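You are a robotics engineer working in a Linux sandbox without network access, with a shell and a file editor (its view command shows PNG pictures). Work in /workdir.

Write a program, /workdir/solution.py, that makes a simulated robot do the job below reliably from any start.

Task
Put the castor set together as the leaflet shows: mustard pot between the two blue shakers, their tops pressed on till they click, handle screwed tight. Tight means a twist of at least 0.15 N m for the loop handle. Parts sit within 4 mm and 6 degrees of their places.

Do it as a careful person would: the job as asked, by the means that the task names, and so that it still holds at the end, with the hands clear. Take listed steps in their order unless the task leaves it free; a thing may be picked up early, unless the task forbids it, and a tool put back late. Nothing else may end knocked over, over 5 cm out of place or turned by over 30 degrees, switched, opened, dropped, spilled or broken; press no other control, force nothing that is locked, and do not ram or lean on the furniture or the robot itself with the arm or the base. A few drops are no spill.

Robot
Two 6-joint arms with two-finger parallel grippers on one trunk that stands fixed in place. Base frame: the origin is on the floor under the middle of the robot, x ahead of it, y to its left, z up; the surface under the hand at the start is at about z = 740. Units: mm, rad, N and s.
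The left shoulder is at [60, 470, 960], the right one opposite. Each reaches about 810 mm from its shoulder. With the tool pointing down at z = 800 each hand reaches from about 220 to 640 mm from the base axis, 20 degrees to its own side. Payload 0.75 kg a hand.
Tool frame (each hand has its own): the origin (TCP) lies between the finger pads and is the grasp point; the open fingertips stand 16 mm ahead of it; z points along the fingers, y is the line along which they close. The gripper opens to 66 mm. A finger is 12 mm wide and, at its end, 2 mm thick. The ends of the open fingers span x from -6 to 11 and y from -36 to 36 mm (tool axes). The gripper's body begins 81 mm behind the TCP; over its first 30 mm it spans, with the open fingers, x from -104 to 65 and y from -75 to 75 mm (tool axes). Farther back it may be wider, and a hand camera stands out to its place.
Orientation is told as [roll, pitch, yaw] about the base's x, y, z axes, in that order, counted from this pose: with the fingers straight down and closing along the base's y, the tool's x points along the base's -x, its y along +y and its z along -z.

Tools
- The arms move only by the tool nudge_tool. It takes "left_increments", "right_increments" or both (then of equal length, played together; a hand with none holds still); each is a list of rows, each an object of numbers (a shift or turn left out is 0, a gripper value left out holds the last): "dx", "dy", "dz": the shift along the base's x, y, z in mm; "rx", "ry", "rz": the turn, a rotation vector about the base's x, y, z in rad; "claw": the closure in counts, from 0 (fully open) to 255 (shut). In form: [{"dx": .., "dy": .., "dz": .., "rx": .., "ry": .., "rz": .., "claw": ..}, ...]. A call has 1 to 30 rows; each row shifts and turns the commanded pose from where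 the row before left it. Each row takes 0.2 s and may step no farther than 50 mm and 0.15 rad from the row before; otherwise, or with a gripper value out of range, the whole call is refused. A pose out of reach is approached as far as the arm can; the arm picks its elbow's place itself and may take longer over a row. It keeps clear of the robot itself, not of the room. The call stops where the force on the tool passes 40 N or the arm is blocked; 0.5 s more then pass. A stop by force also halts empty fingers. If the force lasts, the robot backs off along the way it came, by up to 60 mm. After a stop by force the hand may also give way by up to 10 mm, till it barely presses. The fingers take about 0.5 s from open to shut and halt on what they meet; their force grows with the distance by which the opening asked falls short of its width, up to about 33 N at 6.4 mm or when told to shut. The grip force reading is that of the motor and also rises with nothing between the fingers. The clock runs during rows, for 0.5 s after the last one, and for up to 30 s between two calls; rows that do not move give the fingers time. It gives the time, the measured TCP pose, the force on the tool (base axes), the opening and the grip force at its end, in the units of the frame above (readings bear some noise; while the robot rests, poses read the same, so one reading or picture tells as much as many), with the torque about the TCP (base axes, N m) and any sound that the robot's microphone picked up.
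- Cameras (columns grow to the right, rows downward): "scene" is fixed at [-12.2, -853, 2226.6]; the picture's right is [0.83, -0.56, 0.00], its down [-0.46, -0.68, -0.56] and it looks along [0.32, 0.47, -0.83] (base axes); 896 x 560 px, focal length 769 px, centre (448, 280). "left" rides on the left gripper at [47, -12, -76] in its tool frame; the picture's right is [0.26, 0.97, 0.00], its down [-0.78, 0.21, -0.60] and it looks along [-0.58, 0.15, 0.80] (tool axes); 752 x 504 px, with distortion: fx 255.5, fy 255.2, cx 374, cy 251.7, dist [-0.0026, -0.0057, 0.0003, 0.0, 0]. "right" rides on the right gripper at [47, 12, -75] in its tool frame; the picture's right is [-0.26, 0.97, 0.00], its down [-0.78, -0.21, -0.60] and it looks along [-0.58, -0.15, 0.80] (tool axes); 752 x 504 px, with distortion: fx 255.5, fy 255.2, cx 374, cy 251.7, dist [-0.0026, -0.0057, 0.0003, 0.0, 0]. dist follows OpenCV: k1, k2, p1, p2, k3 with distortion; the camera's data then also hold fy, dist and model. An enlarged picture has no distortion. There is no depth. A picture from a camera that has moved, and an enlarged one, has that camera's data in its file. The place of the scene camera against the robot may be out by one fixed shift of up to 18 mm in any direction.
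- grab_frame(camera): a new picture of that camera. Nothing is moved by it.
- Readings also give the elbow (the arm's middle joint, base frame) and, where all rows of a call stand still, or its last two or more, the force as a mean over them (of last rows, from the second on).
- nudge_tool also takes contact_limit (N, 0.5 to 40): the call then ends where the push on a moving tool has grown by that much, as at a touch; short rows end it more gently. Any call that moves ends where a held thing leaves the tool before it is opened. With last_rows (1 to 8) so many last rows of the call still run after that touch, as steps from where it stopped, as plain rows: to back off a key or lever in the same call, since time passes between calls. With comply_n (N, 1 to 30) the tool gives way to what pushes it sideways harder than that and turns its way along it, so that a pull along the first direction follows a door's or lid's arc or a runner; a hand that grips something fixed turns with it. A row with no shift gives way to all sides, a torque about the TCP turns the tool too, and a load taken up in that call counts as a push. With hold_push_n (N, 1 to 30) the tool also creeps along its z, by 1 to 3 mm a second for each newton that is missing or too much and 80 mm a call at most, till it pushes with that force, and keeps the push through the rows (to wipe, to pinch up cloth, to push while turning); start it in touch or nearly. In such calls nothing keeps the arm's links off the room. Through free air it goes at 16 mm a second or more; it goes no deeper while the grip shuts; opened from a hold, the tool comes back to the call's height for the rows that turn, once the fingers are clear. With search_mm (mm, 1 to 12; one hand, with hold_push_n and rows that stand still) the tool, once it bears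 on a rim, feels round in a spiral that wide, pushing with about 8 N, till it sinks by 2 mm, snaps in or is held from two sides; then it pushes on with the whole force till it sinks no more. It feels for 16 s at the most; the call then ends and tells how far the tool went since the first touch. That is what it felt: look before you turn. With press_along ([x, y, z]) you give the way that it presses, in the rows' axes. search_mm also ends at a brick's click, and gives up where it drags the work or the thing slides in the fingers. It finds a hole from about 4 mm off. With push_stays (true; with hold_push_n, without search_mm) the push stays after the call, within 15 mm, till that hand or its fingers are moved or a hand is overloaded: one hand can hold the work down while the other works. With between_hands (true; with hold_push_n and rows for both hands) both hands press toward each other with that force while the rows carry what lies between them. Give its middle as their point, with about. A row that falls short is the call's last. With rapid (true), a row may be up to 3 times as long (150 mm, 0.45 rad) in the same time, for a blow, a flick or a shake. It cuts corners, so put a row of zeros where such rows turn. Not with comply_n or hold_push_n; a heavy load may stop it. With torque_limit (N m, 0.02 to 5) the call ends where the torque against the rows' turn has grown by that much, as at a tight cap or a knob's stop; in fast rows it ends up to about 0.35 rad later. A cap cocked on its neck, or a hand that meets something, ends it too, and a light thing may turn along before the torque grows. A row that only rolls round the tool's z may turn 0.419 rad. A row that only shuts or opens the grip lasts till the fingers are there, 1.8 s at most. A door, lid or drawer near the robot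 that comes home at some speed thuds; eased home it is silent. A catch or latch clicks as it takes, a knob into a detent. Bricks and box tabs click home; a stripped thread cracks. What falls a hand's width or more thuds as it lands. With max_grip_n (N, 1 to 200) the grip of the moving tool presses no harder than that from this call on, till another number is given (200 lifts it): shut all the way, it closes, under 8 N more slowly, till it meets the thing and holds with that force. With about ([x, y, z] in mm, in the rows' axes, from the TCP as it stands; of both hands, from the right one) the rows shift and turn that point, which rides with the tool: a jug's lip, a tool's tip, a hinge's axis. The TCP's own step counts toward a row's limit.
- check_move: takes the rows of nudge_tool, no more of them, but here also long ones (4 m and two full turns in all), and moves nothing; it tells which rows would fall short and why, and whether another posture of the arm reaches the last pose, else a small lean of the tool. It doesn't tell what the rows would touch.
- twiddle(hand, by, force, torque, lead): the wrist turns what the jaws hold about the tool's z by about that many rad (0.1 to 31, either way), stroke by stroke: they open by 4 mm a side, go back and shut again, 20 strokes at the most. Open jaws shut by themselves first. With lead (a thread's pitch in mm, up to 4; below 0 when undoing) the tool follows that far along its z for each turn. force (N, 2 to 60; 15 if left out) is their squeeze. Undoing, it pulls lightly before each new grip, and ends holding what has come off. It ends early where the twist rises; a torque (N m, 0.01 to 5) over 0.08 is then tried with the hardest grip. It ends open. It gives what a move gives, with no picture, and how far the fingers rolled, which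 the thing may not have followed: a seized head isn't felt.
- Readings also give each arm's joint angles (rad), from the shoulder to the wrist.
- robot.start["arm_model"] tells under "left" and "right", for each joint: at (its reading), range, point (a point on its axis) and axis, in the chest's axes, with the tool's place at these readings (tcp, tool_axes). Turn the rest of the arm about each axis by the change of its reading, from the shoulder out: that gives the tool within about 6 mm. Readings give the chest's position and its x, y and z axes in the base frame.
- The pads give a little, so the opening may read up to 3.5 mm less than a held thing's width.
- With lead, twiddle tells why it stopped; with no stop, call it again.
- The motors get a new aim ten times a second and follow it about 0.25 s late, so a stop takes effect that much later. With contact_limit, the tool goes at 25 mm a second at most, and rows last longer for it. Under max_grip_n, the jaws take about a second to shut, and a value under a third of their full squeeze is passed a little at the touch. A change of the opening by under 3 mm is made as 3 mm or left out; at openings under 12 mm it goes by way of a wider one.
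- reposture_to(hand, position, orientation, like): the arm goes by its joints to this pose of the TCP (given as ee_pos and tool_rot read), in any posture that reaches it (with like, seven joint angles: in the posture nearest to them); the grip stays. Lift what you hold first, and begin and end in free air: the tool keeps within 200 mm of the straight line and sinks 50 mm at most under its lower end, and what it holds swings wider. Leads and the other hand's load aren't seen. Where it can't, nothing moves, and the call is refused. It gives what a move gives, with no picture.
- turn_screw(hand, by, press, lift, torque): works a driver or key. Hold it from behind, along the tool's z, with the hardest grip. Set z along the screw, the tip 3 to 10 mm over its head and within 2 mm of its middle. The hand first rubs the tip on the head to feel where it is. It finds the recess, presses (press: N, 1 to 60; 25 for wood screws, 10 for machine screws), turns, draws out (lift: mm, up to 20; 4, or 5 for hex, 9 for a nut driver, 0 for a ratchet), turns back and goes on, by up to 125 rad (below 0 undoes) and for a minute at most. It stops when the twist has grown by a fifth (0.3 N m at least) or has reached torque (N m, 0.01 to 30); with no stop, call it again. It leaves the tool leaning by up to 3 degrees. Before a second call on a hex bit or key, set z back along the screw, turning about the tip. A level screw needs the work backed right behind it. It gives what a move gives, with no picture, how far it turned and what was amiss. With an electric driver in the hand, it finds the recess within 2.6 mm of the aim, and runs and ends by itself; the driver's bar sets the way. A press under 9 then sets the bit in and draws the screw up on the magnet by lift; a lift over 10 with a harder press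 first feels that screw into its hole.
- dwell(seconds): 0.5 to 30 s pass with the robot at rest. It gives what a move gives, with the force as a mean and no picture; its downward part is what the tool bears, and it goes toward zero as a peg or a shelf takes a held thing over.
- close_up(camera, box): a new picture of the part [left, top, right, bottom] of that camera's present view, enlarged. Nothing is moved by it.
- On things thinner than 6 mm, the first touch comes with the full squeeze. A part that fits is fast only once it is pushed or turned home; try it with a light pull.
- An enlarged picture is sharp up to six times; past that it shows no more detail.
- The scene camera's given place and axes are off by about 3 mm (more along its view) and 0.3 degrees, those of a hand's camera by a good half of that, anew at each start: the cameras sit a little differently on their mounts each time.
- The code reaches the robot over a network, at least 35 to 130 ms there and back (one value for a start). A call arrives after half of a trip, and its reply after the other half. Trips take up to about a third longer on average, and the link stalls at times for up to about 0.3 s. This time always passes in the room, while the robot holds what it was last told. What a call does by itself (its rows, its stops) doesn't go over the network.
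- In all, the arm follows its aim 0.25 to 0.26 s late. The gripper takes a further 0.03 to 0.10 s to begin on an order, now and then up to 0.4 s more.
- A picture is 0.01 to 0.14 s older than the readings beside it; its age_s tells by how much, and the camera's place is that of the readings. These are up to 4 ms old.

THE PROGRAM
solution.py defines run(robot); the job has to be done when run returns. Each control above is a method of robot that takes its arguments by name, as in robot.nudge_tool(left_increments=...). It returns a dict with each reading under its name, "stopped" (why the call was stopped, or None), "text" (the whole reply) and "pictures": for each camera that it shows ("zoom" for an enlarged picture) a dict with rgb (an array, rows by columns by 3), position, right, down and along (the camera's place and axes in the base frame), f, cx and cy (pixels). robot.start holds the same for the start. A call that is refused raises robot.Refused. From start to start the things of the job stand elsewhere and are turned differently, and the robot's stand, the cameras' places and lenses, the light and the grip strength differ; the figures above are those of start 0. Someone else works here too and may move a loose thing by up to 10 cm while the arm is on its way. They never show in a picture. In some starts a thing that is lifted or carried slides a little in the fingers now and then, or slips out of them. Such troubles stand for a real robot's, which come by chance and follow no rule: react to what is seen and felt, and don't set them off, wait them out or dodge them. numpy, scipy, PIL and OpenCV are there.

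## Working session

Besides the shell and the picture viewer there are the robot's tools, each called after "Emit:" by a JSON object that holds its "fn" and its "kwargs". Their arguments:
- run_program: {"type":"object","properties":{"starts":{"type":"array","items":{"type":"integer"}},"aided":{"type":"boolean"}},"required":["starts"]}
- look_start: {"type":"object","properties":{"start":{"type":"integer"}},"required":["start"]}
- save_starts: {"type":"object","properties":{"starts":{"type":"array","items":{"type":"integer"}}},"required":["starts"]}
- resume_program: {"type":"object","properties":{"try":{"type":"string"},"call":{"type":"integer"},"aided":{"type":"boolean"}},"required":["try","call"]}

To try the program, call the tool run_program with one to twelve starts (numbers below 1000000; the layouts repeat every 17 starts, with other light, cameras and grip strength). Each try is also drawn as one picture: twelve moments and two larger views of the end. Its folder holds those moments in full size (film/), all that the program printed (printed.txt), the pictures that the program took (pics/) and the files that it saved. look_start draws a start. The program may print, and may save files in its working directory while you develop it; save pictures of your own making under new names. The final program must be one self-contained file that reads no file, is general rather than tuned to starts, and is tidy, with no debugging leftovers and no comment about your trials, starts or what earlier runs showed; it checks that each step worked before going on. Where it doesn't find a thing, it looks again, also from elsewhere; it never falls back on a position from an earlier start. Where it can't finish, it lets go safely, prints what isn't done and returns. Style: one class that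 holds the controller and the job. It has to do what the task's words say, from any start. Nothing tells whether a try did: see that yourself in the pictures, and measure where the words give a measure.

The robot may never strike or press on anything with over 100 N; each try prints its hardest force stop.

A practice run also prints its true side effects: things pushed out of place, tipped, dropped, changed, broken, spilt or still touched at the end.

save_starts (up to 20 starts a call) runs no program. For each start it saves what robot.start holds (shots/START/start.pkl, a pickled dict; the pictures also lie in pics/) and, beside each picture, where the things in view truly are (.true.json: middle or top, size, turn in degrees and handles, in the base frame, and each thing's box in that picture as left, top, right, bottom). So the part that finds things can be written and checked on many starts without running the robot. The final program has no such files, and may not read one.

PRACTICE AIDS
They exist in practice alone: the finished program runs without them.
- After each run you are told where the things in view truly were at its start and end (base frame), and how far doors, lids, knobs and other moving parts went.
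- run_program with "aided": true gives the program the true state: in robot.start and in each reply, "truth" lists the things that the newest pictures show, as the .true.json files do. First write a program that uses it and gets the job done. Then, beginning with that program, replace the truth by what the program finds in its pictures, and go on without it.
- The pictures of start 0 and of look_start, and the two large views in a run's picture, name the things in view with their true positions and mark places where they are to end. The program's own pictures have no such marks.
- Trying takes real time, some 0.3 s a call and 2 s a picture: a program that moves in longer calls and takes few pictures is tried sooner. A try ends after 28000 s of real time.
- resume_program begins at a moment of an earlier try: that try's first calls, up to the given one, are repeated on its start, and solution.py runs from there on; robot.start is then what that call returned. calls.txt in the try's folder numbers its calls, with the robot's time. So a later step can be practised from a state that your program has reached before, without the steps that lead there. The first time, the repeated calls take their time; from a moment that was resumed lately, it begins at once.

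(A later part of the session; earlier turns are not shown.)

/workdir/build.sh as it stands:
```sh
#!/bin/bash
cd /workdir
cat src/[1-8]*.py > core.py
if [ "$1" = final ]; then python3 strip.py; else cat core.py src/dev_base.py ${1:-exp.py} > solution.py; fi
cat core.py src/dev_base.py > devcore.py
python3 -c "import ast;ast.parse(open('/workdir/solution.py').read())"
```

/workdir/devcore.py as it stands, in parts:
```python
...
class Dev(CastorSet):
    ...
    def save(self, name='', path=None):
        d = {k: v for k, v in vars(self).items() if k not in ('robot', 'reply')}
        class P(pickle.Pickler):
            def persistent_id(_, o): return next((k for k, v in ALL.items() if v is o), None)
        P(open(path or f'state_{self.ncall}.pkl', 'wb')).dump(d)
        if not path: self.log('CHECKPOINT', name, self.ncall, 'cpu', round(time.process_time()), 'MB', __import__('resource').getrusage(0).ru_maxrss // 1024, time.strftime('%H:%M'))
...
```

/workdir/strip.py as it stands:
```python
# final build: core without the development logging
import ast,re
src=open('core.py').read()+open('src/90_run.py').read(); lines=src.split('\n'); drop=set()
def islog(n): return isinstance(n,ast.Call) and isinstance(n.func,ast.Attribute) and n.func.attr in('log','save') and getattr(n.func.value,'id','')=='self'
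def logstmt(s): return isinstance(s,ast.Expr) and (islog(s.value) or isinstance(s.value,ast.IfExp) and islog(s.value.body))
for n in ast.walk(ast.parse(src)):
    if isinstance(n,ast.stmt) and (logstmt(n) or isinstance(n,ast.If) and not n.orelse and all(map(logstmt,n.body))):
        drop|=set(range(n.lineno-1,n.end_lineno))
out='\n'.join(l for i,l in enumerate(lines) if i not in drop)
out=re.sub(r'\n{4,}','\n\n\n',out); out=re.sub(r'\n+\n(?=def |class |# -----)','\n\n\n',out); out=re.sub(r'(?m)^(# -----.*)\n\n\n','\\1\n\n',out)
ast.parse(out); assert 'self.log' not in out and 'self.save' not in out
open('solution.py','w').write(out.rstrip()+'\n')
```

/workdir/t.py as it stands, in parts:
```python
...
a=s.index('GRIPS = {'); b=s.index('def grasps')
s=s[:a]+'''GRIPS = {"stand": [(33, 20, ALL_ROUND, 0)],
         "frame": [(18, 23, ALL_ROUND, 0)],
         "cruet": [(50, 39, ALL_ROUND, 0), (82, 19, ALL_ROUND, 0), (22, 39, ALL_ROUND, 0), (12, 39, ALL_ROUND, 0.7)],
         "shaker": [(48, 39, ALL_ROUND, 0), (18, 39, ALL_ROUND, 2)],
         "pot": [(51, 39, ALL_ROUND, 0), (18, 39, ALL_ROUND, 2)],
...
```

Emit:
{"fn": "run_program", "kwargs": {"starts": [35,36,39,40,42,44,47,48,49,50,55,63]}}

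```text
start 35: the program ran to its end; ended at 1392 s after 934 calls; force stops 0; side effects: none; picture: runs/037_start35/film.png
truly, at the start (base frame, mm): castor stand middle [484.0, 53.0, 787.0], turned -165.0 degrees; ring frame middle [512.0, 257.0, 761.0], turned -88.0 degrees; red cruet middle [608.0, -155.0, 795.0], turned -12.0 degrees; glass stopper middle [487.0, -441.0, 749.0], turned -170.0 degrees; red cruet middle [638.0, 117.0, 795.0], turned -46.0 degrees; glass stopper middle [668.0, -169.0, 760.0], turned -118.0 degrees; blue shaker middle [527.0, -87.0, 786.0], turned -88.0 degrees; blue shaker middle [529.0, -157.0, 786.0], turned -88.0 degrees; yellow mustard pot middle [613.0, -250.0, 778.0], turned 21.0 degrees; mustard lid middle [402.0, -101.0, 765.0], turned -172.0 degrees; shaker top middle [457.0, -89.0, 760.0], turned -88.0 degrees; shaker top middle [459.0, -159.0, 760.0], turned -88.0 degrees; loop handle middle [521.0, 383.0, 757.0], turned -93.0 degrees; purple felt board middle [523.0, 58.0, 752.0], turned -88.0 degrees
truly, at the end (base frame, mm): castor stand middle [500.0, 57.0, 787.0], turned -178.0 degrees; ring frame middle [497.0, 60.0, 803.0], turned -130.0 degrees; red cruet middle [515.0, 2.0, 809.0], turned 11.0 degrees; glass stopper middle [559.0, 51.0, 863.0], turned -142.0 degrees; red cruet middle [559.0, 52.0, 809.0], turned -91.0 degrees; glass stopper middle [514.0, 2.0, 863.0], turned -75.0 degrees; blue shaker middle [452.0, 25.0, 800.0], turned -81.0 degrees; blue shaker middle [522.0, 108.0, 800.0], turned -79.0 degrees; yellow mustard pot middle [459.0, 93.0, 792.0], turned 54.0 degrees; mustard lid middle [459.0, 93.0, 830.0], turned 157.0 degrees; shaker top middle [522.0, 108.0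, 839.0], turned -74.0 degrees; shaker top middle [452.0, 25.0, 839.0], turned 0.0 degrees; loop handle middle [500.0, 57.0, 871.0], turned -31.0 degrees
Trouble: the handle is no longer where it was
The castor set is put together.

start 36: the program ran to its end; ended at 1243 s after 823 calls; force stops 0; side effects: none; picture: runs/037_start36/film.png
truly, at the start (base frame, mm): castor stand middle [469.0, -32.0, 787.0], turned 11.0 degrees; ring frame middle [481.0, 180.0, 761.0], turned -95.0 degrees; red cruet middle [588.0, -397.0, 795.0], turned 62.0 degrees; glass stopper middle [647.0, -142.0, 769.0], turned -109.0 degrees; red cruet middle [663.0, -284.0, 795.0], turned -83.0 degrees; glass stopper middle [669.0, -219.0, 760.0], turned -147.0 degrees; blue shaker middle [531.0, -178.0, 786.0], turned -88.0 degrees; blue shaker middle [533.0, -248.0, 786.0], turned -88.0 degrees; yellow mustard pot middle [610.0, -326.0, 778.0], turned -88.0 degrees; mustard lid middle [466.0, -354.0, 765.0], turned -124.0 degrees; shaker top middle [461.0, -180.0, 760.0], turned -88.0 degrees; shaker top middle [463.0, -250.0, 760.0], turned -88.0 degrees; loop handle middle [517.0, 312.0, 805.0], turned -88.0 degrees; purple felt board middle [527.0, -33.0, 752.0], turned -88.0 degrees
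truly, at the end (base frame, mm): castor stand middle [468.0, -31.0, 787.0], turned 11.0 degrees; ring frame middle [468.0, -25.0, 803.0], turned -168.0 degrees; red cruet middle [447.0, -82.0, 809.0], turned 118.0 degrees; glass stopper middle [447.0, -82.0, 863.0], turned -46.0 degrees; red cruet middle [512.0, -69.0, 809.0], turned -57.0 degrees; glass stopper middle [513.0, -69.0, 863.0], turned -124.0 degrees; blue shaker middle [412.0, -23.0, 800.0], turned -36.0 degrees; blue shaker middle [519.0, -1.0, 800.0], turned -56.0 degrees; yellow mustard pot middle [459.0, 26.0, 792.0], turned -27.0 degrees; mustard lid middle [459.0, 26.0, 830.0], turned 33.0 degrees; shaker top middle [519.0, -1.0, 839.0], turned -63.0 degrees; shaker top middle [412.0, -22.0, 840.0], turned -171.0 degrees; loop handle middle [468.0, -31.0, 871.0], turned -101.0 degrees
The castor set is put together.

start 39: the program ran to its end; ended at 1348 s after 914 calls; force stops 0; side effects: none; picture: runs/037_start39/film.png
truly, at the start (base frame, mm): castor stand middle [499.0, 14.0, 787.0], turned -93.0 degrees; ring frame middle [514.0, 213.0, 761.0], turned -93.0 degrees; red cruet middle [556.0, -166.0, 795.0], turned 9.0 degrees; glass stopper middle [637.0, -258.0, 760.0], turned 41.0 degrees; red cruet middle [674.0, -341.0, 760.0], turned -98.0 degrees; glass stopper middle [616.0, -195.0, 769.0], turned -62.0 degrees; blue shaker middle [501.0, -131.0, 786.0], turned -93.0 degrees; blue shaker middle [498.0, -201.0, 786.0], turned -93.0 degrees; yellow mustard pot middle [568.0, -285.0, 778.0], turned -93.0 degrees; mustard lid middle [474.0, -420.0, 760.0], turned 16.0 degrees; shaker top middle [431.0, -128.0, 760.0], turned -93.0 degrees; shaker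 top middle [428.0, -197.0, 760.0], turned -93.0 degrees; loop handle middle [536.0, 340.0, 757.0], turned -50.0 degrees; purple felt board middle [509.0, 13.0, 752.0], turned -93.0 degrees
truly, at the end (base frame, mm): castor stand middle [502.0, 16.0, 787.0], turned -96.0 degrees; ring frame middle [502.0, 20.0, 803.0], turned 179.0 degrees; red cruet middle [467.0, -30.0, 809.0], turned 69.0 degrees; glass stopper middle [467.0, -31.0, 863.0], turned 59.0 degrees; red cruet middle [535.0, -31.0, 809.0], turned -24.0 degrees; glass stopper middle [536.0, -32.0, 863.0], turned 14.0 degrees; blue shaker middle [449.0, 33.0, 800.0], turned -80.0 degrees; blue shaker middle [556.0, 31.0, 800.0], turned 166.0 degrees; yellow mustard pot middle [504.0, 71.0, 792.0], turned -102.0 degrees; mustard lid middle [504.0, 71.0, 830.0], turned 147.0 degrees; shaker top middle [449.0, 33.0, 839.0], turned -27.0 degrees; shaker top middle [556.0, 31.0, 840.0], turned -104.0 degrees; loop handle middle [502.0, 16.0, 871.0], turned -33.0 degrees
The castor set is put together.

start 40: the program ran to its end; ended at 1367 s after 893 calls; force stops 0; side effects: none; picture: runs/037_start40/film.png
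truly, at the start (base frame, mm): castor stand middle [492.0, 107.0, 787.0], turned -89.0 degrees; ring frame middle [417.0, 309.0, 761.0], turned 57.0 degrees; red cruet middle [592.0, -40.0, 795.0], turned -1.0 degrees; glass stopper middle [544.0, -263.0, 758.0], turned -88.0 degrees; red cruet middle [677.0, 31.0, 783.0], turned 78.0 degrees; glass stopper middle [632.0, -145.0, 769.0], turned -36.0 degrees; blue shaker middle [515.0, -32.0, 786.0], turned 46.0 degrees; blue shaker middle [507.0, -108.0, 786.0], turned -89.0 degrees; yellow mustard pot middle [570.0, -196.0, 778.0], turned 114.0 degrees; mustard lid middle [438.0, -188.0, 765.0], turned -94.0 degrees; shaker top middle [436.0, -40.0, 760.0], turned -89.0 degrees; shaker top middle [437.0, -110.0, 760.0], turned -89.0 degrees; loop handle middle [494.0, 503.0, 756.0], turned -124.0 degrees; purple felt board middle [502.0, 107.0, 752.0], turned -89.0 degrees
truly, at the end (base frame, mm): castor stand middle [445.0, 132.0, 787.0], turned -91.0 degrees; ring frame middle [451.0, 130.0, 803.0], turned 78.0 degrees; red cruet middle [395.0, 107.0, 809.0], turned 19.0 degrees; glass stopper middle [395.0, 107.0, 863.0], turned 92.0 degrees; red cruet middle [407.0, 172.0, 809.0], turned -35.0 degrees; glass stopper middle [407.0, 172.0, 863.0], turned 15.0 degrees; blue shaker middle [474.0, 179.0, 800.0], turned 4.0 degrees; blue shaker middle [452.0, 75.0, 800.0], turned 14.0 degrees; yellow mustard pot middle [500.0, 120.0, 792.0], turned 130.0 degrees; mustard lid middle [501.0, 119.0, 830.0], turned 153.0 degrees; shaker top middle [474.0, 179.0, 839.0], turned -116.0 degrees; shaker top middle [452.0, 75.0, 839.0], turned -17.0 degrees; loop handle middle [445.0, 132.0, 871.0], turned -51.0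 degrees
The castor set is put together.

start 42: the program ran to its end; ended at 1303 s after 892 calls; force stops 0; side effects: none; picture: runs/037_start42/film.png
truly, at the start (base frame, mm): castor stand middle [403.0, -22.0, 787.0], turned 107.0 degrees; ring frame middle [486.0, 217.0, 761.0], turned -141.0 degrees; red cruet middle [655.0, 168.0, 795.0], turned -121.0 degrees; glass stopper middle [481.0, -284.0, 769.0], turned -59.0 degrees; red cruet middle [650.0, 1.0, 795.0], turned 102.0 degrees; glass stopper middle [591.0, -397.0, 769.0], turned 84.0 degrees; blue shaker middle [535.0, -156.0, 786.0], turned -89.0 degrees; blue shaker middle [537.0, -226.0, 786.0], turned -89.0 degrees; yellow mustard pot middle [600.0, -289.0, 778.0], turned -149.0 degrees; mustard lid middle [549.0, -16.0, 765.0], turned -19.0 degrees; shaker top middle [465.0, -158.0, 760.0], turned -89.0 degrees; shaker top middle [467.0, -228.0, 760.0], turned -89.0 degrees; loop handle middle [536.0, 403.0, 755.0], turned 136.0 degrees; purple felt board middle [532.0, -11.0, 752.0], turned -89.0 degrees
truly, at the end (base frame, mm): castor stand middle [463.0, 33.0, 787.0], turned 91.0 degrees; ring frame middle [462.0, 38.0, 803.0], turned -162.0 degrees; red cruet middle [509.0, 67.0, 809.0], turned 157.0 degrees; glass stopper middle [510.0, 67.0, 863.0], turned -108.0 degrees; red cruet middle [446.0, 87.0, 809.0], turned 89.0 degrees; glass stopper middle [446.0, 87.0, 863.0], turned 80.0 degrees; blue shaker middle [407.0, 32.0, 800.0], turned -75.0 degrees; blue shaker middle [511.0, -1.0, 800.0], turned 14.0 degrees; yellow mustard pot middle [447.0, -22.0, 792.0], turned -66.0 degrees; mustard lid middle [448.0, -22.0, 830.0], turned -103.0 degrees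; shaker top middle [407.0, 32.0, 839.0], turned -18.0 degrees; shaker top middle [511.0, -1.0, 839.0], turned -105.0 degrees; loop handle middle [463.0, 33.0, 871.0], turned 42.0 degrees
Trouble: the handle is no longer where it was
The castor set is put together.

start 44: the program ran to its end; ended at 1533 s after 975 calls; force stops 1, the hardest at 40 N; side effects: none; picture: runs/037_start44/film.png
truly, at the start (base frame, mm): castor stand middle [513.0, 27.0, 787.0], turned -89.0 degrees; ring frame middle [503.0, 268.0, 761.0], turned 45.0 degrees; red cruet middle [711.0, -143.0, 777.0], turned -77.0 degrees; glass stopper middle [575.0, -384.0, 769.0], turned 117.0 degrees; red cruet middle [629.0, -351.0, 795.0], turned 133.0 degrees; glass stopper middle [537.0, -306.0, 769.0], turned 106.0 degrees; blue shaker middle [532.0, -99.0, 786.0], turned 9.0 degrees; blue shaker middle [527.0, -188.0, 786.0], turned -89.0 degrees; yellow mustard pot middle [604.0, -266.0, 778.0], turned -89.0 degrees; mustard lid middle [469.0, -297.0, 765.0], turned -28.0 degrees; shaker top middle [456.0, -119.0, 760.0], turned -89.0 degrees; shaker top middle [457.0, -189.0, 760.0], turned -89.0 degrees; loop handle middle [501.0, 411.0, 756.0], turned 20.0 degrees; purple felt board middle [523.0, 27.0, 752.0], turned -89.0 degrees
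truly, at the end (base frame, mm): castor stand middle [517.0, 25.0, 787.0], turned -90.0 degrees; ring frame middle [513.0, 20.0, 803.0], turned -47.0 degrees; red cruet middle [468.0, 51.0, 809.0], turned -118.0 degrees; glass stopper middle [475.0, -16.0, 863.0], turned -130.0 degrees; red cruet middle [475.0, -15.0, 809.0], turned -150.0 degrees; glass stopper middle [468.0, 51.0, 863.0], turned 74.0 degrees; blue shaker middle [528.0, 79.0, 800.0], turned 8.0 degrees; blue shaker middle [541.0, -28.0, 800.0], turned -101.0 degrees; yellow mustard pot middle [574.0, 30.0, 792.0], turned -172.0 degrees; mustard lid middle [575.0, 29.0, 830.0], turned 114.0 degrees; shaker top middle [528.0, 79.0, 839.0], turned -155.0 degrees; shaker top middle [541.0, -28.0, 839.0], turned -11.0 degrees; loop handle middle [517.0, 25.0, 871.0], turned -39.0 degrees
Trouble: the left arm was stopped: stopped in row 19 (left hand): the held thing left the tool; the commanded pose is now the measured one
Trouble: the right arm was stopped: stopped in row 3 (right hand): the force on the tool passed its limit at 40 N (the readings are from after the stop); the commanded pose is now the measured one
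Trouble: the right arm was stopped: stopped in row 5 (right hand): the held thing left the tool; the commanded pose is now the measured one
The castor set is put together.

start 47: the program ran to its end; ended at 1273 s after 848 calls; force stops 0; side effects: none; picture: runs/037_start47/film.png
truly, at the start (base frame, mm): castor stand middle [506.0, -23.0, 787.0], turned -86.0 degrees; ring frame middle [511.0, 224.0, 761.0], turned 179.0 degrees; red cruet middle [690.0, 127.0, 778.0], turned -78.0 degrees; glass stopper middle [499.0, -299.0, 769.0], turned -59.0 degrees; red cruet middle [629.0, -157.0, 795.0], turned 69.0 degrees; glass stopper middle [527.0, -438.0, 769.0], turned -175.0 degrees; blue shaker middle [526.0, -167.0, 786.0], turned -86.0 degrees; blue shaker middle [531.0, -237.0, 786.0], turned -86.0 degrees; yellow mustard pot middle [597.0, -329.0, 778.0], turned 79.0 degrees; mustard lid middle [635.0, -405.0, 765.0], turned 16.0 degrees; shaker top middle [463.0, -162.0, 760.0], turned -71.0 degrees; shaker top middle [461.0, -242.0, 760.0], turned -86.0 degrees; loop handle middle [489.0, 403.0, 753.0], turned 77.0 degrees; purple felt board middle [516.0, -23.0, 752.0], turned -86.0 degrees
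truly, at the end (base frame, mm): castor stand middle [504.0, -21.0, 787.0], turned -85.0 degrees; ring frame middle [501.0, -18.0, 803.0], turned -140.0 degrees; red cruet middle [510.0, -79.0, 809.0], turned 1.0 degrees; glass stopper middle [453.0, -45.0, 863.0], turned -132.0 degrees; red cruet middle [453.0, -45.0, 809.0], turned 92.0 degrees; glass stopper middle [510.0, -79.0, 863.0], turned -107.0 degrees; blue shaker middle [468.0, 21.0, 800.0], turned -8.0 degrees; blue shaker middle [560.0, -35.0, 800.0], turned -38.0 degrees; yellow mustard pot middle [534.0, 25.0, 792.0], turned 45.0 degrees; mustard lid middle [534.0, 25.0, 830.0], turned 95.0 degrees; shaker top middle [468.0, 21.0, 839.0], turned -64.0 degrees; shaker top middle [560.0, -35.0, 839.0], turned 55.0 degrees; loop handle middle [504.0, -21.0, 871.0], turned 35.0 degrees
The castor set is put together.

start 48: the program ran to its end; ended at 1516 s after 978 calls; force stops 0; side effects: none; picture: runs/037_start48/film.png
truly, at the start (base frame, mm): castor stand middle [531.0, 75.0, 787.0], turned -94.0 degrees; ring frame middle [557.0, 273.0, 761.0], turned -91.0 degrees; red cruet middle [538.0, -205.0, 795.0], turned 166.0 degrees; glass stopper middle [564.0, -307.0, 769.0], turned -18.0 degrees; red cruet middle [651.0, -151.0, 795.0], turned -126.0 degrees; glass stopper middle [529.0, -385.0, 749.0], turned -5.0 degrees; blue shaker middle [532.0, -70.0, 786.0], turned -94.0 degrees; blue shaker middle [527.0, -140.0, 786.0], turned -94.0 degrees; yellow mustard pot middle [597.0, -224.0, 778.0], turned -94.0 degrees; mustard lid middle [625.0, -317.0, 765.0], turned 123.0 degrees; shaker top middle [473.0, -53.0, 760.0], turned -128.0 degrees; shaker top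 middle [458.0, -135.0, 760.0], turned -94.0 degrees; loop handle middle [576.0, 449.0, 757.0], turned -24.0 degrees; purple felt board middle [541.0, 75.0, 752.0], turned -94.0 degrees
truly, at the end (base frame, mm): castor stand middle [540.0, 76.0, 787.0], turned -98.0 degrees; ring frame middle [537.0, 72.0, 803.0], turned -36.0 degrees; red cruet middle [507.0, 31.0, 809.0], turned -101.0 degrees; glass stopper middle [507.0, 31.0, 863.0], turned -19.0 degrees; red cruet middle [486.0, 94.0, 809.0], turned -160.0 degrees; glass stopper middle [485.0, 94.0, 863.0], turned 156.0 degrees; blue shaker middle [541.0, 132.0, 800.0], turned -105.0 degrees; blue shaker middle [575.0, 31.0, 800.0], turned -107.0 degrees; yellow mustard pot middle [594.0, 93.0, 792.0], turned -104.0 degrees; mustard lid middle [594.0, 92.0, 830.0], turned -152.0 degrees; shaker top middle [541.0, 132.0, 839.0], turned 179.0 degrees; shaker top middle [575.0, 31.0, 839.0], turned -9.0 degrees; loop handle middle [540.0, 76.0, 871.0], turned -41.0 degrees
Trouble: the stand is no longer where it was
Trouble: the handle is no longer where it was
The castor set is put together.

start 49: the program ran to its end; ended at 1338 s after 915 calls; force stops 0; side effects: none; picture: runs/037_start49/film.png
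truly, at the start (base frame, mm): castor stand middle [516.0, -177.0, 787.0], turned -7.0 degrees; ring frame middle [512.0, 56.0, 761.0], turned -4.0 degrees; red cruet middle [450.0, -432.0, 795.0], turned 14.0 degrees; glass stopper middle [644.0, -306.0, 769.0], turned -73.0 degrees; red cruet middle [672.0, -162.0, 795.0], turned -83.0 degrees; glass stopper middle [475.0, -659.0, 749.0], turned -22.0 degrees; blue shaker middle [548.0, -305.0, 786.0], turned -91.0 degrees; blue shaker middle [547.0, -375.0, 786.0], turned -91.0 degrees; yellow mustard pot middle [631.0, -460.0, 778.0], turned -108.0 degrees; mustard lid middle [404.0, -323.0, 760.0], turned 133.0 degrees; shaker top middle [478.0, -303.0, 760.0], turned -91.0 degrees; shaker top middle [477.0, -373.0, 760.0], turned -91.0 degrees; loop handle middle [565.0, 266.0, 755.0], turned 133.0 degrees; purple felt board middle [551.0, -160.0, 752.0], turned -91.0 degrees
truly, at the end (base frame, mm): castor stand middle [517.0, -169.0, 787.0], turned -11.0 degrees; ring frame middle [511.0, -171.0, 803.0], turned -76.0 degrees; red cruet middle [461.0, -183.0, 809.0], turned 93.0 degrees; glass stopper middle [485.0, -123.0, 863.0], turned -4.0 degrees; red cruet middle [486.0, -123.0, 809.0], turned -120.0 degrees; glass stopper middle [461.0, -182.0, 863.0], turned -91.0 degrees; blue shaker middle [513.0, -226.0, 800.0], turned -40.0 degrees; blue shaker middle [554.0, -125.0, 800.0], turned -121.0 degrees; yellow mustard pot middle [569.0, -190.0, 792.0], turned -7.0 degrees; mustard lid middle [568.0, -191.0, 830.0], turned -50.0 degrees; shaker top middle [554.0, -125.0, 839.0], turned -144.0 degrees; shaker top middle [513.0, -226.0, 839.0], turned 134.0 degrees; loop handle middle [517.0,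 -169.0, 871.0], turned 151.0 degrees
Trouble: the right arm was stopped: stopped in row 6 (right hand): the held thing left the tool; the commanded pose is now the measured one
Trouble: the fingers did not get the handle
The castor set is put together.

start 50: the program ran to its end; ended at 1344 s after 870 calls; force stops 0; side effects: none; picture: runs/037_start50/film.png
truly, at the start (base frame, mm): castor stand middle [546.0, -65.0, 787.0], turned 85.0 degrees; ring frame middle [468.0, 133.0, 761.0], turned -86.0 degrees; red cruet middle [492.0, -350.0, 795.0], turned -98.0 degrees; glass stopper middle [621.0, -203.0, 769.0], turned 22.0 degrees; red cruet middle [622.0, -266.0, 795.0], turned -20.0 degrees; glass stopper middle [552.0, -430.0, 769.0], turned -20.0 degrees; blue shaker middle [502.0, -200.0, 786.0], turned 6.0 degrees; blue shaker middle [502.0, -281.0, 786.0], turned -86.0 degrees; yellow mustard pot middle [582.0, -355.0, 778.0], turned -86.0 degrees; mustard lid middle [602.0, -419.0, 765.0], turned 22.0 degrees; shaker top middle [409.0, -206.0, 760.0], turned 97.0 degrees; shaker top middle [432.0, -286.0, 760.0], turned -86.0 degrees; loop handle middle [455.0, 313.0, 757.0], turned -147.0 degrees; purple felt board middle [487.0, -66.0, 752.0], turned -86.0 degrees
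truly, at the end (base frame, mm): castor stand middle [550.0, -57.0, 787.0], turned 80.0 degrees; ring frame middle [547.0, -62.0, 803.0], turned -27.0 degrees; red cruet middle [494.0, -50.0, 809.0], turned 49.0 degrees; glass stopper middle [525.0, -108.0, 863.0], turned 16.0 degrees; red cruet middle [525.0, -108.0, 809.0], turned -19.0 degrees; glass stopper middle [494.0, -50.0, 863.0], turned 24.0 degrees; blue shaker middle [591.0, -98.0, 800.0], turned -83.0 degrees; blue shaker middle [541.0, -2.0, 800.0], turned 22.0 degrees; yellow mustard pot middle [600.0, -32.0, 792.0], turned -130.0 degrees; mustard lid middle [601.0, -32.0, 830.0], turned 9.0 degrees; shaker top middle [541.0, -2.0, 840.0], turned 41.0 degrees; shaker top middle [591.0, -98.0, 839.0], turned -127.0 degrees; loop handle middle [550.0, -57.0, 871.0], turned -17.0 degrees
Trouble: there is no clear way for the left arm
The castor set is put together.

start 55: the program ran to its end; ended at 1516 s after 949 calls; force stops 0; side effects: none; picture: runs/037_start55/film.png
truly, at the start (base frame, mm): castor stand middle [459.0, -33.0, 787.0], turned 100.0 degrees; ring frame middle [590.0, 185.0, 761.0], turned -88.0 degrees; red cruet middle [689.0, -92.0, 795.0], turned 60.0 degrees; glass stopper middle [465.0, -207.0, 769.0], turned 117.0 degrees; red cruet middle [787.0, -305.0, 760.0], turned -82.0 degrees; glass stopper middle [664.0, -395.0, 769.0], turned -55.0 degrees; blue shaker middle [564.0, -169.0, 786.0], turned -92.0 degrees; blue shaker middle [583.0, -224.0, 786.0], turned -84.0 degrees; yellow mustard pot middle [666.0, -296.0, 778.0], turned -84.0 degrees; mustard lid middle [655.0, -222.0, 765.0], turned 173.0 degrees; shaker top middle [506.0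, -161.0, 760.0], turned -84.0 degrees; shaker top middle [513.0, -231.0, 760.0], turned -84.0 degrees; loop handle middle [522.0, 318.0, 757.0], turned 62.0 degrees; purple felt board middle [561.0, -10.0, 752.0], turned -84.0 degrees
truly, at the end (base frame, mm): castor stand middle [476.0, -28.0, 787.0], turned 98.0 degrees; ring frame middle [471.0, -25.0, 803.0], turned -124.0 degrees; red cruet middle [494.0, -82.0, 809.0], turned 20.0 degrees; glass stopper middle [532.0, -28.0, 863.0], turned -173.0 degrees; red cruet middle [532.0, -28.0, 809.0], turned -167.0 degrees; glass stopper middle [494.0, -82.0, 863.0], turned -34.0 degrees; blue shaker middle [430.0, -63.0, 800.0], turned -135.0 degrees; blue shaker middle [492.0, 27.0, 800.0], turned -37.0 degrees; yellow mustard pot middle [427.0, 3.0, 792.0], turned 11.0 degrees; mustard lid middle [427.0, 4.0, 830.0], turned -146.0 degrees; shaker top middle [429.0, -63.0, 840.0], turned -143.0 degrees; shaker top middle [492.0, 27.0, 839.0], turned -136.0 degrees; loop handle middle [476.0, -28.0, 871.0], turned 20.0 degrees
Trouble: the pot is no longer where it was
The castor set is put together.

start 63: the program ran to its end; ended at 2108 s after 1152 calls; force stops 0; side effects: none; picture: runs/037_start63/film.png
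truly, at the start (base frame, mm): castor stand middle [534.0, 49.0, 787.0], turned -91.0 degrees; ring frame middle [514.0, 274.0, 761.0], turned 172.0 degrees; red cruet middle [355.0, 82.0, 760.0], turned 85.0 degrees; glass stopper middle [428.0, -154.0, 769.0], turned -12.0 degrees; red cruet middle [715.0, -121.0, 781.0], turned 144.0 degrees; glass stopper middle [555.0, -301.0, 769.0], turned 138.0 degrees; blue shaker middle [541.0, -96.0, 786.0], turned -91.0 degrees; blue shaker middle [540.0, -166.0, 786.0], turned -91.0 degrees; yellow mustard pot middle [629.0, -232.0, 778.0], turned 135.0 degrees; mustard lid middle [405.0, -398.0, 756.0], turned -92.0 degrees; shaker top middle [471.0, -95.0, 760.0], turned -91.0 degrees; shaker top middle [470.0, -165.0, 760.0], turned -91.0 degrees; loop handle middle [536.0, 440.0, 757.0], turned -58.0 degrees; purple felt board middle [544.0, 49.0, 752.0], turned -91.0 degrees
truly, at the end (base frame, mm): castor stand middle [534.0, 49.0, 787.0], turned -91.0 degrees; ring frame middle [538.0, 52.0, 803.0], turned 115.0 degrees; red cruet middle [528.0, 106.0, 809.0], turned -142.0 degrees; glass stopper middle [528.0, 107.0, 863.0], turned -19.0 degrees; red cruet middle [477.0, 60.0, 809.0], turned -133.0 degrees; glass stopper middle [477.0, 59.0, 863.0], turned 121.0 degrees; blue shaker middle [587.0, 74.0, 800.0], turned -112.0 degrees; blue shaker middle [506.0, 1.0, 800.0], turned -109.0 degrees; yellow mustard pot middle [572.0, 7.0, 792.0], turned 32.0 degrees; mustard lid middle [573.0, 8.0, 830.0], turned -134.0 degrees; shaker top middle [507.0, 1.0, 840.0], turned -22.0 degrees; shaker top middle [587.0, 74.0, 839.0], turned -149.0 degrees; loop handle middle [604.0, 30.0, 775.0], turned 72.0 degrees
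Trouble: the handle does not sit in its seat
Trouble: no hand can bring the handle to its seat
Trouble: no hand can bring the handle to its seat
Trouble: no hand can bring the handle to its seat
Trouble: no hand can bring the handle to its seat
Trouble: no hand can bring the handle to its seat
Trouble: no hand can bring the handle to its seat
Trouble: no hand can bring the handle to its seat
Trouble: no hand can bring the handle to its seat
Trouble: no hand can bring the handle to its seat
Trouble: no hand can bring the handle to its seat
Trouble: no hand can bring the handle to its seat
Trouble: no hand can bring the handle to its seat
Trouble: no hand can bring the handle to its seat
Trouble: no hand can bring the handle to its seat
Trouble: no hand can bring the handle to its seat
Trouble: no hand can bring the handle to its seat
Not done: the handle is not in its seat; the handle is not tight
```

View /workdir/runs/037_start63/film.png

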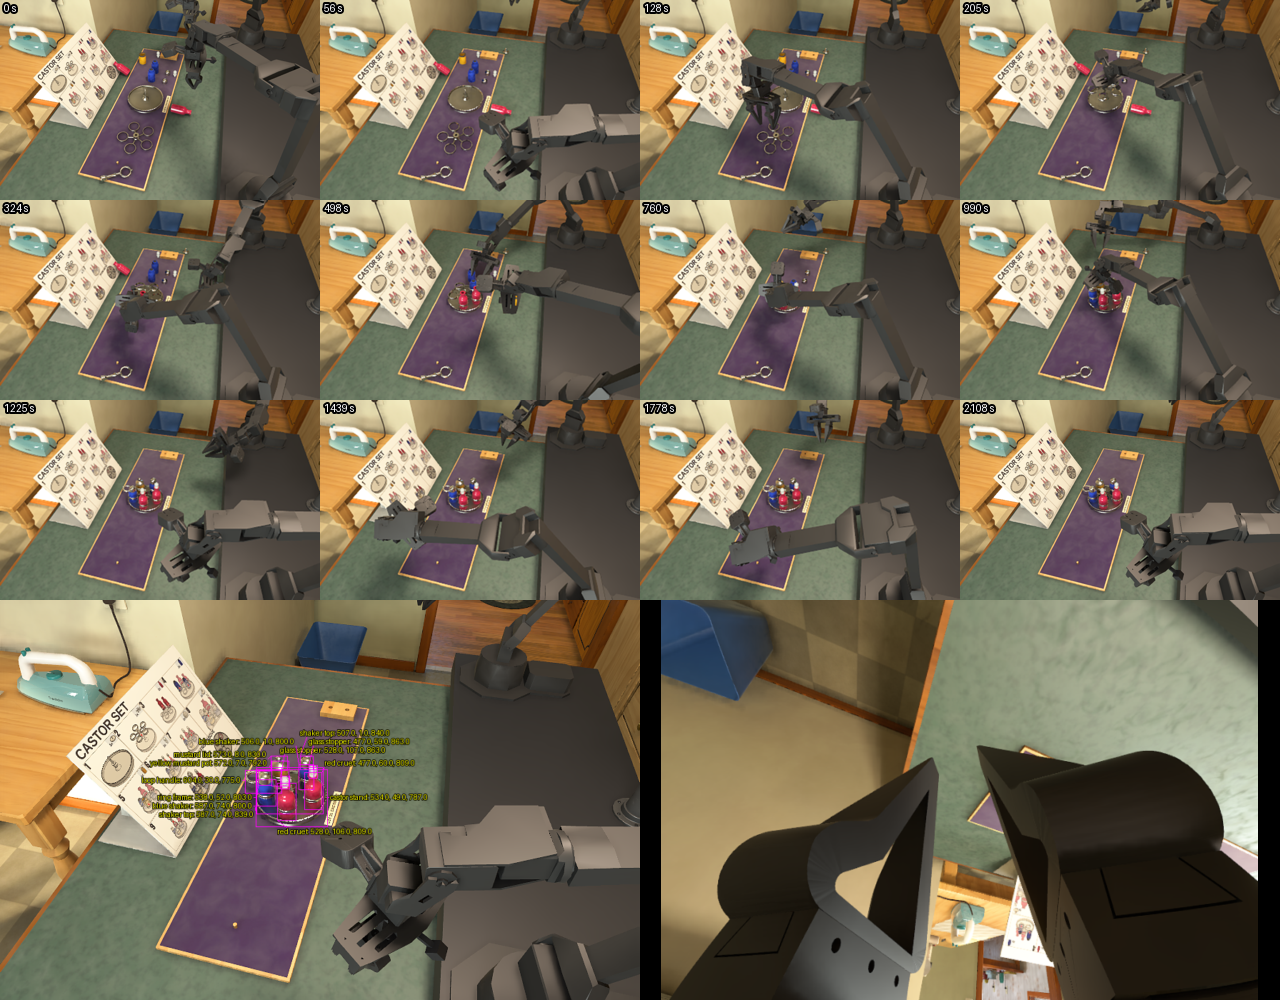

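```bash
cd /workdir; cp -r src old/src_run037; cp solution.py old/solution_run037.py; ls runs/037_start63 runs/037_start63/film; ls runs/037_start63/pics | wc -l; sed -n '760,900p' runs/037_start63/calls.txt | cut -c1-170
```

```text
runs/037_start63:
calls.txt
film
film.png
pics
printed.txt
solution.py

runs/037_start63/film:
00_0s.png
01_56s.png
02_128s.png
03_205s.png
04_324s.png
05_498s.png
06_760s.png
07_990s.png
08_1225s.png
09_1439s.png
10_1778s.png
11_2108s.png
908
760 1193.6 s nudge_tool
761 1194.8 s nudge_tool
762 1196.5 s nudge_tool
763 1198.2 s nudge_tool
764 1199.4 s nudge_tool
765 1201.1 s nudge_tool
766 1202.8 s nudge_tool
767 1204.6 s nudge_tool
768 1205.7 s nudge_tool
769 1210.0 s nudge_tool
770 1210.1 s close_up
771 1210.3 s close_up
772 1210.5 s close_up
773 1210.8 s close_up
774 1211.0 s close_up
775 1211.2 s close_up
776 1214.3 s dwell
777 1216.4 s nudge_tool
778 1218.5 s nudge_tool
779 1225.1 s nudge_tool
780 1226.5 s nudge_tool
781 1231.6 s nudge_tool
782 1231.8 s close_up
783 1232.2 s close_up
784 1238.0 s nudge_tool
785 1238.2 s close_up
786 1238.3 s close_up
787 1241.5 s nudge_tool
788 1241.6 s close_up
789 1245.5 s nudge_tool
790 1245.7 s close_up
791 1248.1 s nudge_tool
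792 1248.2 s close_up
793 1252.4 s nudge_tool
794 1252.5 s close_up
795 1255.3 s nudge_tool
796 1255.5 s close_up
797 1263.1 s dwell
798 1265.3 s nudge_tool
799 1267.4 s nudge_tool
800 1270.0 s nudge_tool
801 1274.3 s nudge_tool
802 1274.5 s close_up
803 1274.9 s close_up
804 1279.9 s nudge_tool
805 1280.0 s close_up
806 1283.0 s nudge_tool
807 1283.2 s close_up
808 1288.7 s nudge_tool
809 1288.9 s close_up
810 1294.6 s nudge_tool
811 1294.7 s close_up
812 1299.8 s nudge_tool
813 1300.0 s close_up
814 1302.7 s close_up
815 1302.9 s close_up
816 1307.2 s nudge_tool
817 1307.4 s close_up
818 1307.6 s close_up
819 1307.8 s close_up
820 1308.0 s close_up
821 1311.2 s nudge_tool
822 1311.3 s close_up
823 1311.5 s close_up
824 1311.7 s close_up
825 1316.0 s nudge_tool
826 1316.2 s close_up
827 1316.4 s close_up
828 1318.7 s nudge_tool
829 1318.9 s close_up
830 1319.1 s close_up
831 1319.3 s close_up
832 1319.5 s close_up
833 1323.8 s nudge_tool
834 1324.0 s close_up
835 1324.2 s close_up
836 1324.3 s close_up
837 1331.1 s nudge_tool
838 1331.3 s close_up
839 1331.4 s close_up
840 1337.6 s nudge_tool
841 1337.8 s close_up
842 1340.1 s nudge_tool
843 1340.3 s close_up
844 1351.6 s dwell
845 1353.9 s nudge_tool
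846 1356.0 s nudge_tool
847 1361.1 s nudge_tool
848 1365.0 s nudge_tool
849 1365.2 s close_up
850 1365.6 s close_up
851 1370.7 s nudge_tool
852 1370.8 s close_up
853 1374.8 s nudge_tool
854 1374.9 s close_up
855 1378.3 s nudge_tool
856 1378.4 s close_up
857 1383.2 s nudge_tool
858 1383.3 s close_up
859 1386.7 s nudge_tool
860 1386.9 s close_up
861 1393.4 s dwell
862 1395.7 s nudge_tool
863 1397.9 s nudge_tool
864 1401.8 s nudge_tool
865 1407.7 s nudge_tool
866 1407.9 s close_up
867 1408.3 s close_up
868 1413.8 s nudge_tool
869 1414.0 s close_up
870 1416.9 s nudge_tool
871 1417.0 s close_up
872 1421.4 s nudge_tool
873 1421.5 s close_up
874 1426.5 s nudge_tool
875 1426.6 s close_up
876 1432.2 s nudge_tool
877 1432.5 s close_up
878 1438.7 s dwell
879 1440.8 s nudge_tool
880 1442.8 s nudge_tool
881 1448.1 s nudge_tool
882 1452.6 s nudge_tool
883 1452.8 s close_up
884 1453.3 s close_up
885 1458.0 s nudge_tool
886 1458.1 s close_up
887 1460.6 s nudge_tool
888 1460.8 s close_up
889 1466.9 s nudge_tool
890 1467.1 s close_up
891 1473.8 s nudge_tool
892 1478.3 s nudge_tool
893 1478.5 s close_up
894 1484.1 s nudge_tool
895 1484.2 s close_up
896 1486.8 s nudge_tool
897 1487.0 s close_up
898 1493.7 s dwell
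899 1496.0 s nudge_tool
900 1498.2 s nudge_tool
```

```bash
cd /workdir && sed -n '715,780p' runs/037_start63/calls.txt | awk '{printf "%s:%s:%s ", $1,$2,substr($4,1,1)}'; echo; ls runs/037_start63/pics | grep png | awk -F_ '$1>=715 && $1<=790' | tr '\n' ' '; cat mont.py
```

```text
715:1117.4:c 716:1119.1:n 717:1120.4:n 718:1121.7:n 719:1123.3:n 720:1125.0:n 721:1126.7:n 722:1128.0:n 723:1131.7:n 724:1131.9:c 725:1132.1:c 726:1132.4:c 727:1133.6:n 728:1135.5:n 729:1135.7:c 730:1135.9:c 731:1137.2:n 732:1140.3:n 733:1141.5:n 734:1142.8:n 735:1144.7:n 736:1150.1:n 737:1156.8:n 738:1163.6:n 739:1166.2:n 740:1166.4:c 741:1166.6:c 742:1168.6:n 743:1168.7:c 744:1169.0:c 745:1173.7:n 746:1173.9:c 747:1175.3:n 748:1177.0:n 749:1178.7:n 750:1180.2:n 751:1180.4:c 752:1180.5:c 753:1180.7:c 754:1186.9:n 755:1187.1:c 756:1188.5:n 757:1189.8:n 758:1191.1:n 759:1192.3:n 760:1193.6:n 761:1194.8:n 762:1196.5:n 763:1198.2:n 764:1199.4:n 765:1201.1:n 766:1202.8:n 767:1204.6:n 768:1205.7:n 769:1210.0:n 770:1210.1:c 771:1210.3:c 772:1210.5:c 773:1210.8:c 774:1211.0:c 775:1211.2:c 776:1214.3:d 777:1216.4:n 778:1218.5:n 779:1225.1:n 780:1226.5:n 
715_zoom.png 716_zoom.png 717_zoom.png 730_zoom.png 731_zoom.png 732_zoom.png 734_zoom.png 735_zoom.png 736_zoom.png 749_zoom.png 750_zoom.png 751_zoom.png 752_zoom.png 753_zoom.png 758_zoom.png 759_zoom.png 760_zoom.png 768_zoom.png 777_zoom.png 778_zoom.png 779_zoom.png 782_zoom.png 783_zoom.png import sys
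from PIL import Image
def mont(files,out,cols=2,scale=1.0):
    ims=[Image.open(f).convert('RGB') for f in files]
    w=max(i.width for i in ims);h=max(i.height for i in ims)
    rows=(len(ims)+cols-1)//cols
    M=Image.new('RGB',(w*cols,h*rows))
    for k,i in enumerate(ims): M.paste(i,((k%cols)*w,(k//cols)*h))
    if scale!=1: M=M.resize((int(M.width*scale),int(M.height*scale)),Image.LANCZOS)
    M.save(out)
if __name__=='__main__':
    mont(sys.argv[4:],sys.argv[1],int(sys.argv[2]),float(sys.argv[3]))
```

```bash
cd /workdir && cat > pm.py <<'EOF'
# montage of a try's own pictures by call number: python3 pm.py RUN cols scale A B
import sys,glob,os
from PIL import Image,ImageDraw
d=glob.glob(f'runs/{sys.argv[1]}*')[0]; cols,scale,A,B=int(sys.argv[2]),float(sys.argv[3]),int(sys.argv[4]),int(sys.argv[5])
calls=[int(l.split()[0]) for l in open(d+'/calls.txt') if 'close_up' in l and l[0].isdigit()]
pics=sorted(glob.glob(d+'/pics/*zoom.png'),key=lambda f:int(os.path.basename(f).split('_')[0]))
print(len(calls),len(pics))
ims=[]
for c,f in zip(calls,pics):
    if A<=c<=B:
        i=Image.open(f).convert('RGB').resize((int(752*scale),int(504*scale)),Image.LANCZOS); ImageDraw.Draw(i).text((3,3),str(c),fill='yellow'); ims.append(i)
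w,h=ims[0].size; M=Image.new('RGB',(w*cols,h*-(-len(ims)//cols)))
for k,i in enumerate(ims): M.paste(i,((k%cols)*w,(k//cols)*h))
M.save('v/a.png')
EOF
python3 pm.py 037_start63 4 0.5 724 776
```

```text
449 449
```

View /workdir/v/a.png

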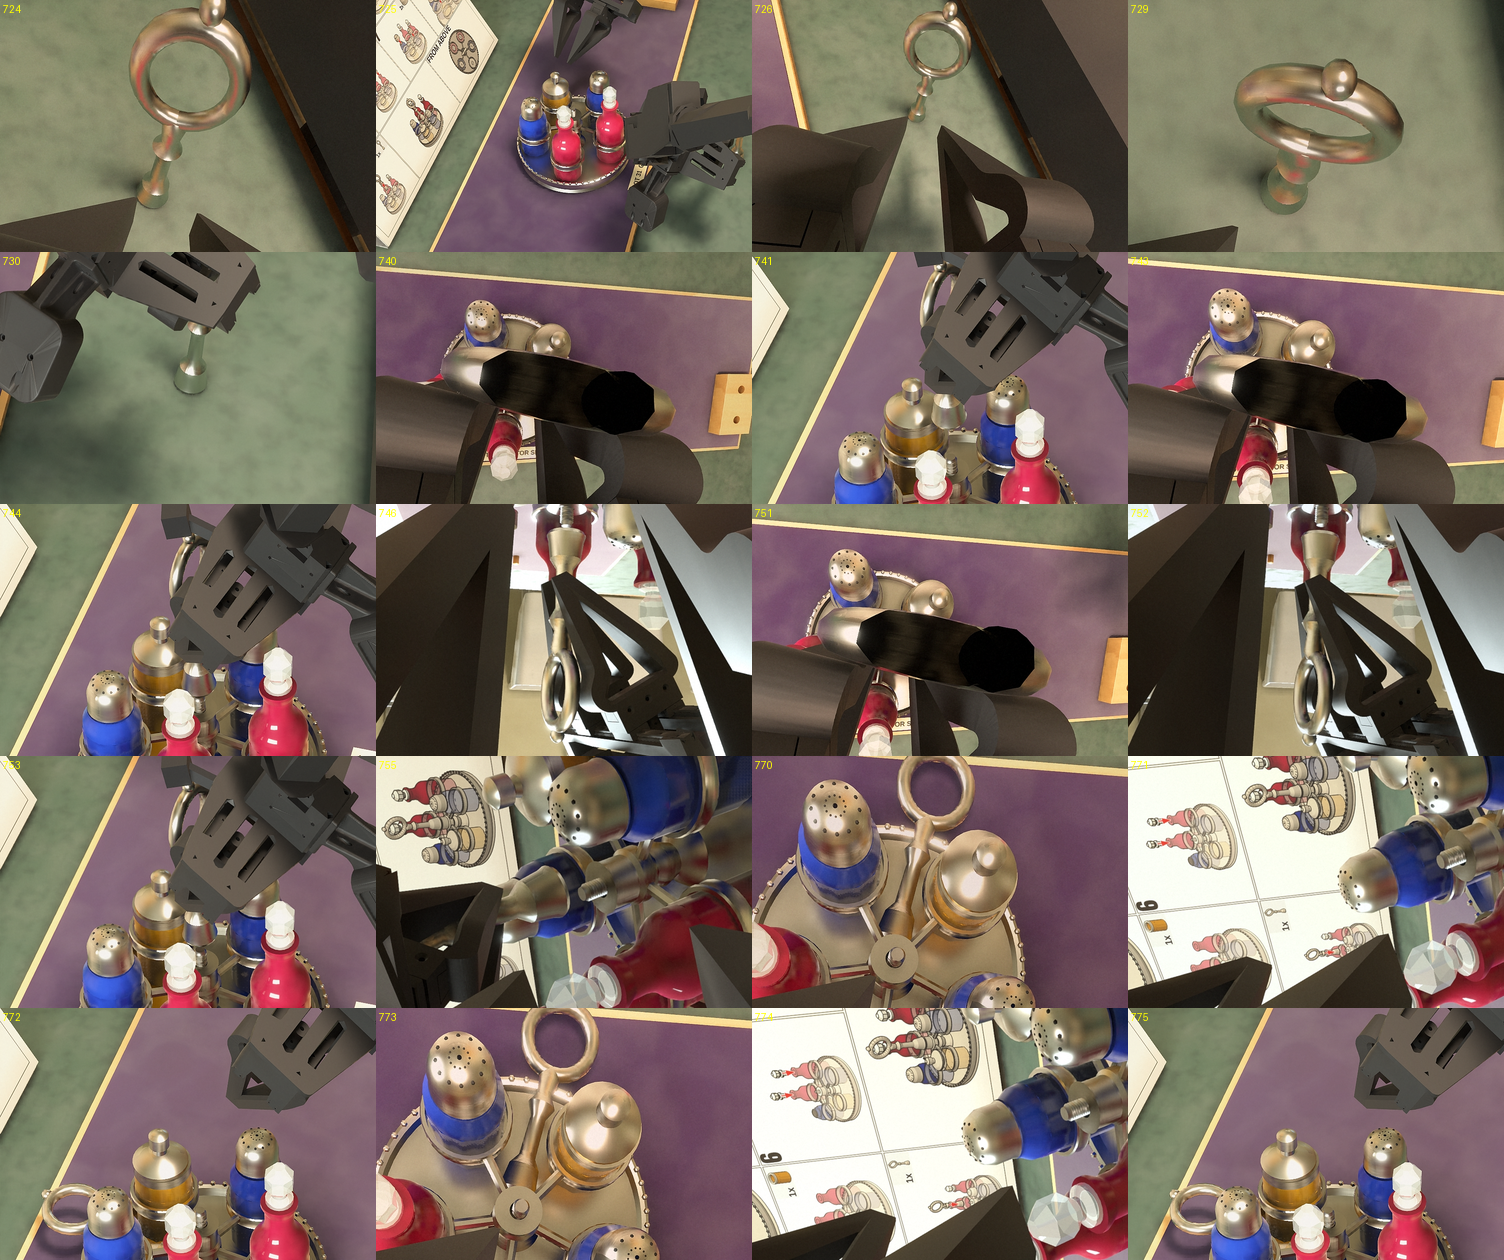

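```bash
cd /workdir && cat > solution.py <<'EOF'
def show(tag, r):
    print(tag, [(t['name'], t.get('middle'), t.get('size'), t.get('turn', t.get('turned'))) for t in r.get('truth', []) if 'handle' in t['name'] or 'stand' in t['name']])
def run(robot):
    print(robot.start.get('text'))
    def look(tag):
        show(tag, robot.close_up(camera='scene', box=[330, 170, 530, 295]))
        show(tag, robot.grab_frame(camera='right'))
        show(tag, robot.grab_frame(camera='left'))
    look('held')
    r = robot.nudge_tool(left_increments=[{'claw': 166}, {'dz': 0.0}], max_grip_n=200)
    print(r['left_width'], r['left_ee_pos'], r['right_width'])
    look('open')
    robot.dwell(seconds=2)
    look('later')
EOF
```

```text
(no output)
```

Emit:
{"fn": "resume_program", "kwargs": {"try": "037_start63", "call": 767, "aided": true}}

```text
start 63: the program ran to its end; ended at 1210 s after 11 calls; force stops 0; side effects: none; picture: runs/038_start63/film.png
truly, at the start (base frame, mm): castor stand middle [534.0, 49.0, 787.0], turned -91.0 degrees; ring frame middle [514.0, 274.0, 761.0], turned 172.0 degrees; red cruet middle [355.0, 82.0, 760.0], turned 85.0 degrees; glass stopper middle [428.0, -154.0, 769.0], turned -12.0 degrees; red cruet middle [715.0, -121.0, 781.0], turned 144.0 degrees; glass stopper middle [555.0, -301.0, 769.0], turned 138.0 degrees; blue shaker middle [541.0, -96.0, 786.0], turned -91.0 degrees; blue shaker middle [540.0, -166.0, 786.0], turned -91.0 degrees; yellow mustard pot middle [629.0, -232.0, 778.0], turned 135.0 degrees; mustard lid middle [405.0, -398.0, 756.0], turned -92.0 degrees; shaker top middle [471.0, -95.0, 760.0], turned -91.0 degrees; shaker top middle [470.0, -165.0, 760.0], turned -91.0 degrees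; loop handle middle [536.0, 440.0, 757.0], turned -58.0 degrees; purple felt board middle [544.0, 49.0, 752.0], turned -91.0 degrees
truly, at the end (base frame, mm): castor stand middle [534.0, 49.0, 787.0], turned -91.0 degrees; ring frame middle [538.0, 52.0, 803.0], turned 115.0 degrees; red cruet middle [527.0, 106.0, 809.0], turned -142.0 degrees; glass stopper middle [528.0, 107.0, 863.0], turned -19.0 degrees; red cruet middle [477.0, 60.0, 809.0], turned -133.0 degrees; glass stopper middle [477.0, 59.0, 863.0], turned 121.0 degrees; blue shaker middle [586.0, 74.0, 800.0], turned -113.0 degrees; blue shaker middle [507.0, 1.0, 800.0], turned -109.0 degrees; yellow mustard pot middle [572.0, 7.0, 792.0], turned 27.0 degrees; mustard lid middle [572.0, 7.0, 830.0], turned -139.0 degrees; shaker top middle [507.0, 1.0, 840.0], turned -22.0 degrees; shaker top middle [586.0, 74.0, 839.0], turned -150.0 degrees; loop handle middle [601.0, 45.0, 782.0], turned -85.0 degrees; purple felt board middle [544.0, 49.0, 752.0], turned -91.0 degrees; castor set leaflet middle [827.0, 55.0, 873.0], turned -91.0 degrees
time: 1204.6
left_ee_pos: [534.4, 43.5, 866.2]
left_tool_rot: [-0.058, 0.558, 2.861]
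left_contact_force: [13.3, -15.1, -0.4]
left_mean force: [11.73, -13.47, 0.34]
left_ft_torque: [0.34, 0.3, 0.2]
left_width: 15.1
left_finger_force: 30.0
left_joint angles: [0.834, 0.834, 0.0, 1.014, -0.436, 0.881, -2.363]
left_elbow: [236.0, 276.0, 1118.0]
right_ee_pos: [304.2, -21.2, 977.7]
right_tool_rot: [-0.956, 0.087, 1.822]
right_contact_force: [-0.4, -3.7, 1.1]
right_mean force: [-0.03, -4.0, 1.44]
right_ft_torque: [0.1, -0.04, 0.12]
right_width: 21.8
right_finger_force: 0.1
right_joint angles: [1.374, 0.34, 0.0, 1.681, -1.103, 1.016, 0.084]
right_elbow: [90.9, -316.9, 1223.0]
left joints allow a turn about the tool's z of: [0.698, -5.411]
chest position: [0.2, 0.1, 960.0]
chest axes: [[1.0, 0.0, 0.0], [0.0, 1.0, 0.0], [0.0, 0.0, 1.0]]
held [('castor stand', None, [170.0, 170.0, 77.0], None), ('loop handle', None, [46.0, 22.0, 113.0], None)]
held [('castor stand', None, [170.0, 170.0, 77.0], None), ('loop handle', None, [46.0, 22.0, 113.0], None)]
held [('castor stand', None, [170.0, 170.0, 77.0], None), ('loop handle', None, [46.0, 22.0, 113.0], None)]
22.9 [533.9, 43.2, 866.1] 21.8
open [('castor stand', None, [170.0, 170.0, 77.0], None), ('loop handle', None, [46.0, 22.0, 113.0], None)]
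open [('castor stand', None, [170.0, 170.0, 77.0], None), ('loop handle', None, [46.0, 22.0, 113.0], None)]
open [('castor stand', None, [170.0, 170.0, 77.0], None), ('loop handle', None, [46.0, 22.0, 113.0], None)]
later [('castor stand', None, [170.0, 170.0, 77.0], None), ('loop handle', None, [46.0, 22.0, 113.0], None)]
later [('castor stand', None, [170.0, 170.0, 77.0], None), ('loop handle', None, [46.0, 22.0, 113.0], None)]
later [('castor stand', None, [170.0, 170.0, 77.0], None), ('loop handle', None, [46.0, 22.0, 113.0], None)]
```

```bash
cd /workdir && ./build.sh final; ls runs/038_start63/pics | grep png | tr '\n' ' '; f=$(ls runs/038_start63/pics/*.png | tail -9); python3 mont.py v/a.png 3 0.62 $f
```

```text
823_zoom.png 824_right.png 825_left.png 827_zoom.png 828_right.png 829_left.png 831_zoom.png 832_right.png 833_left.png 
```

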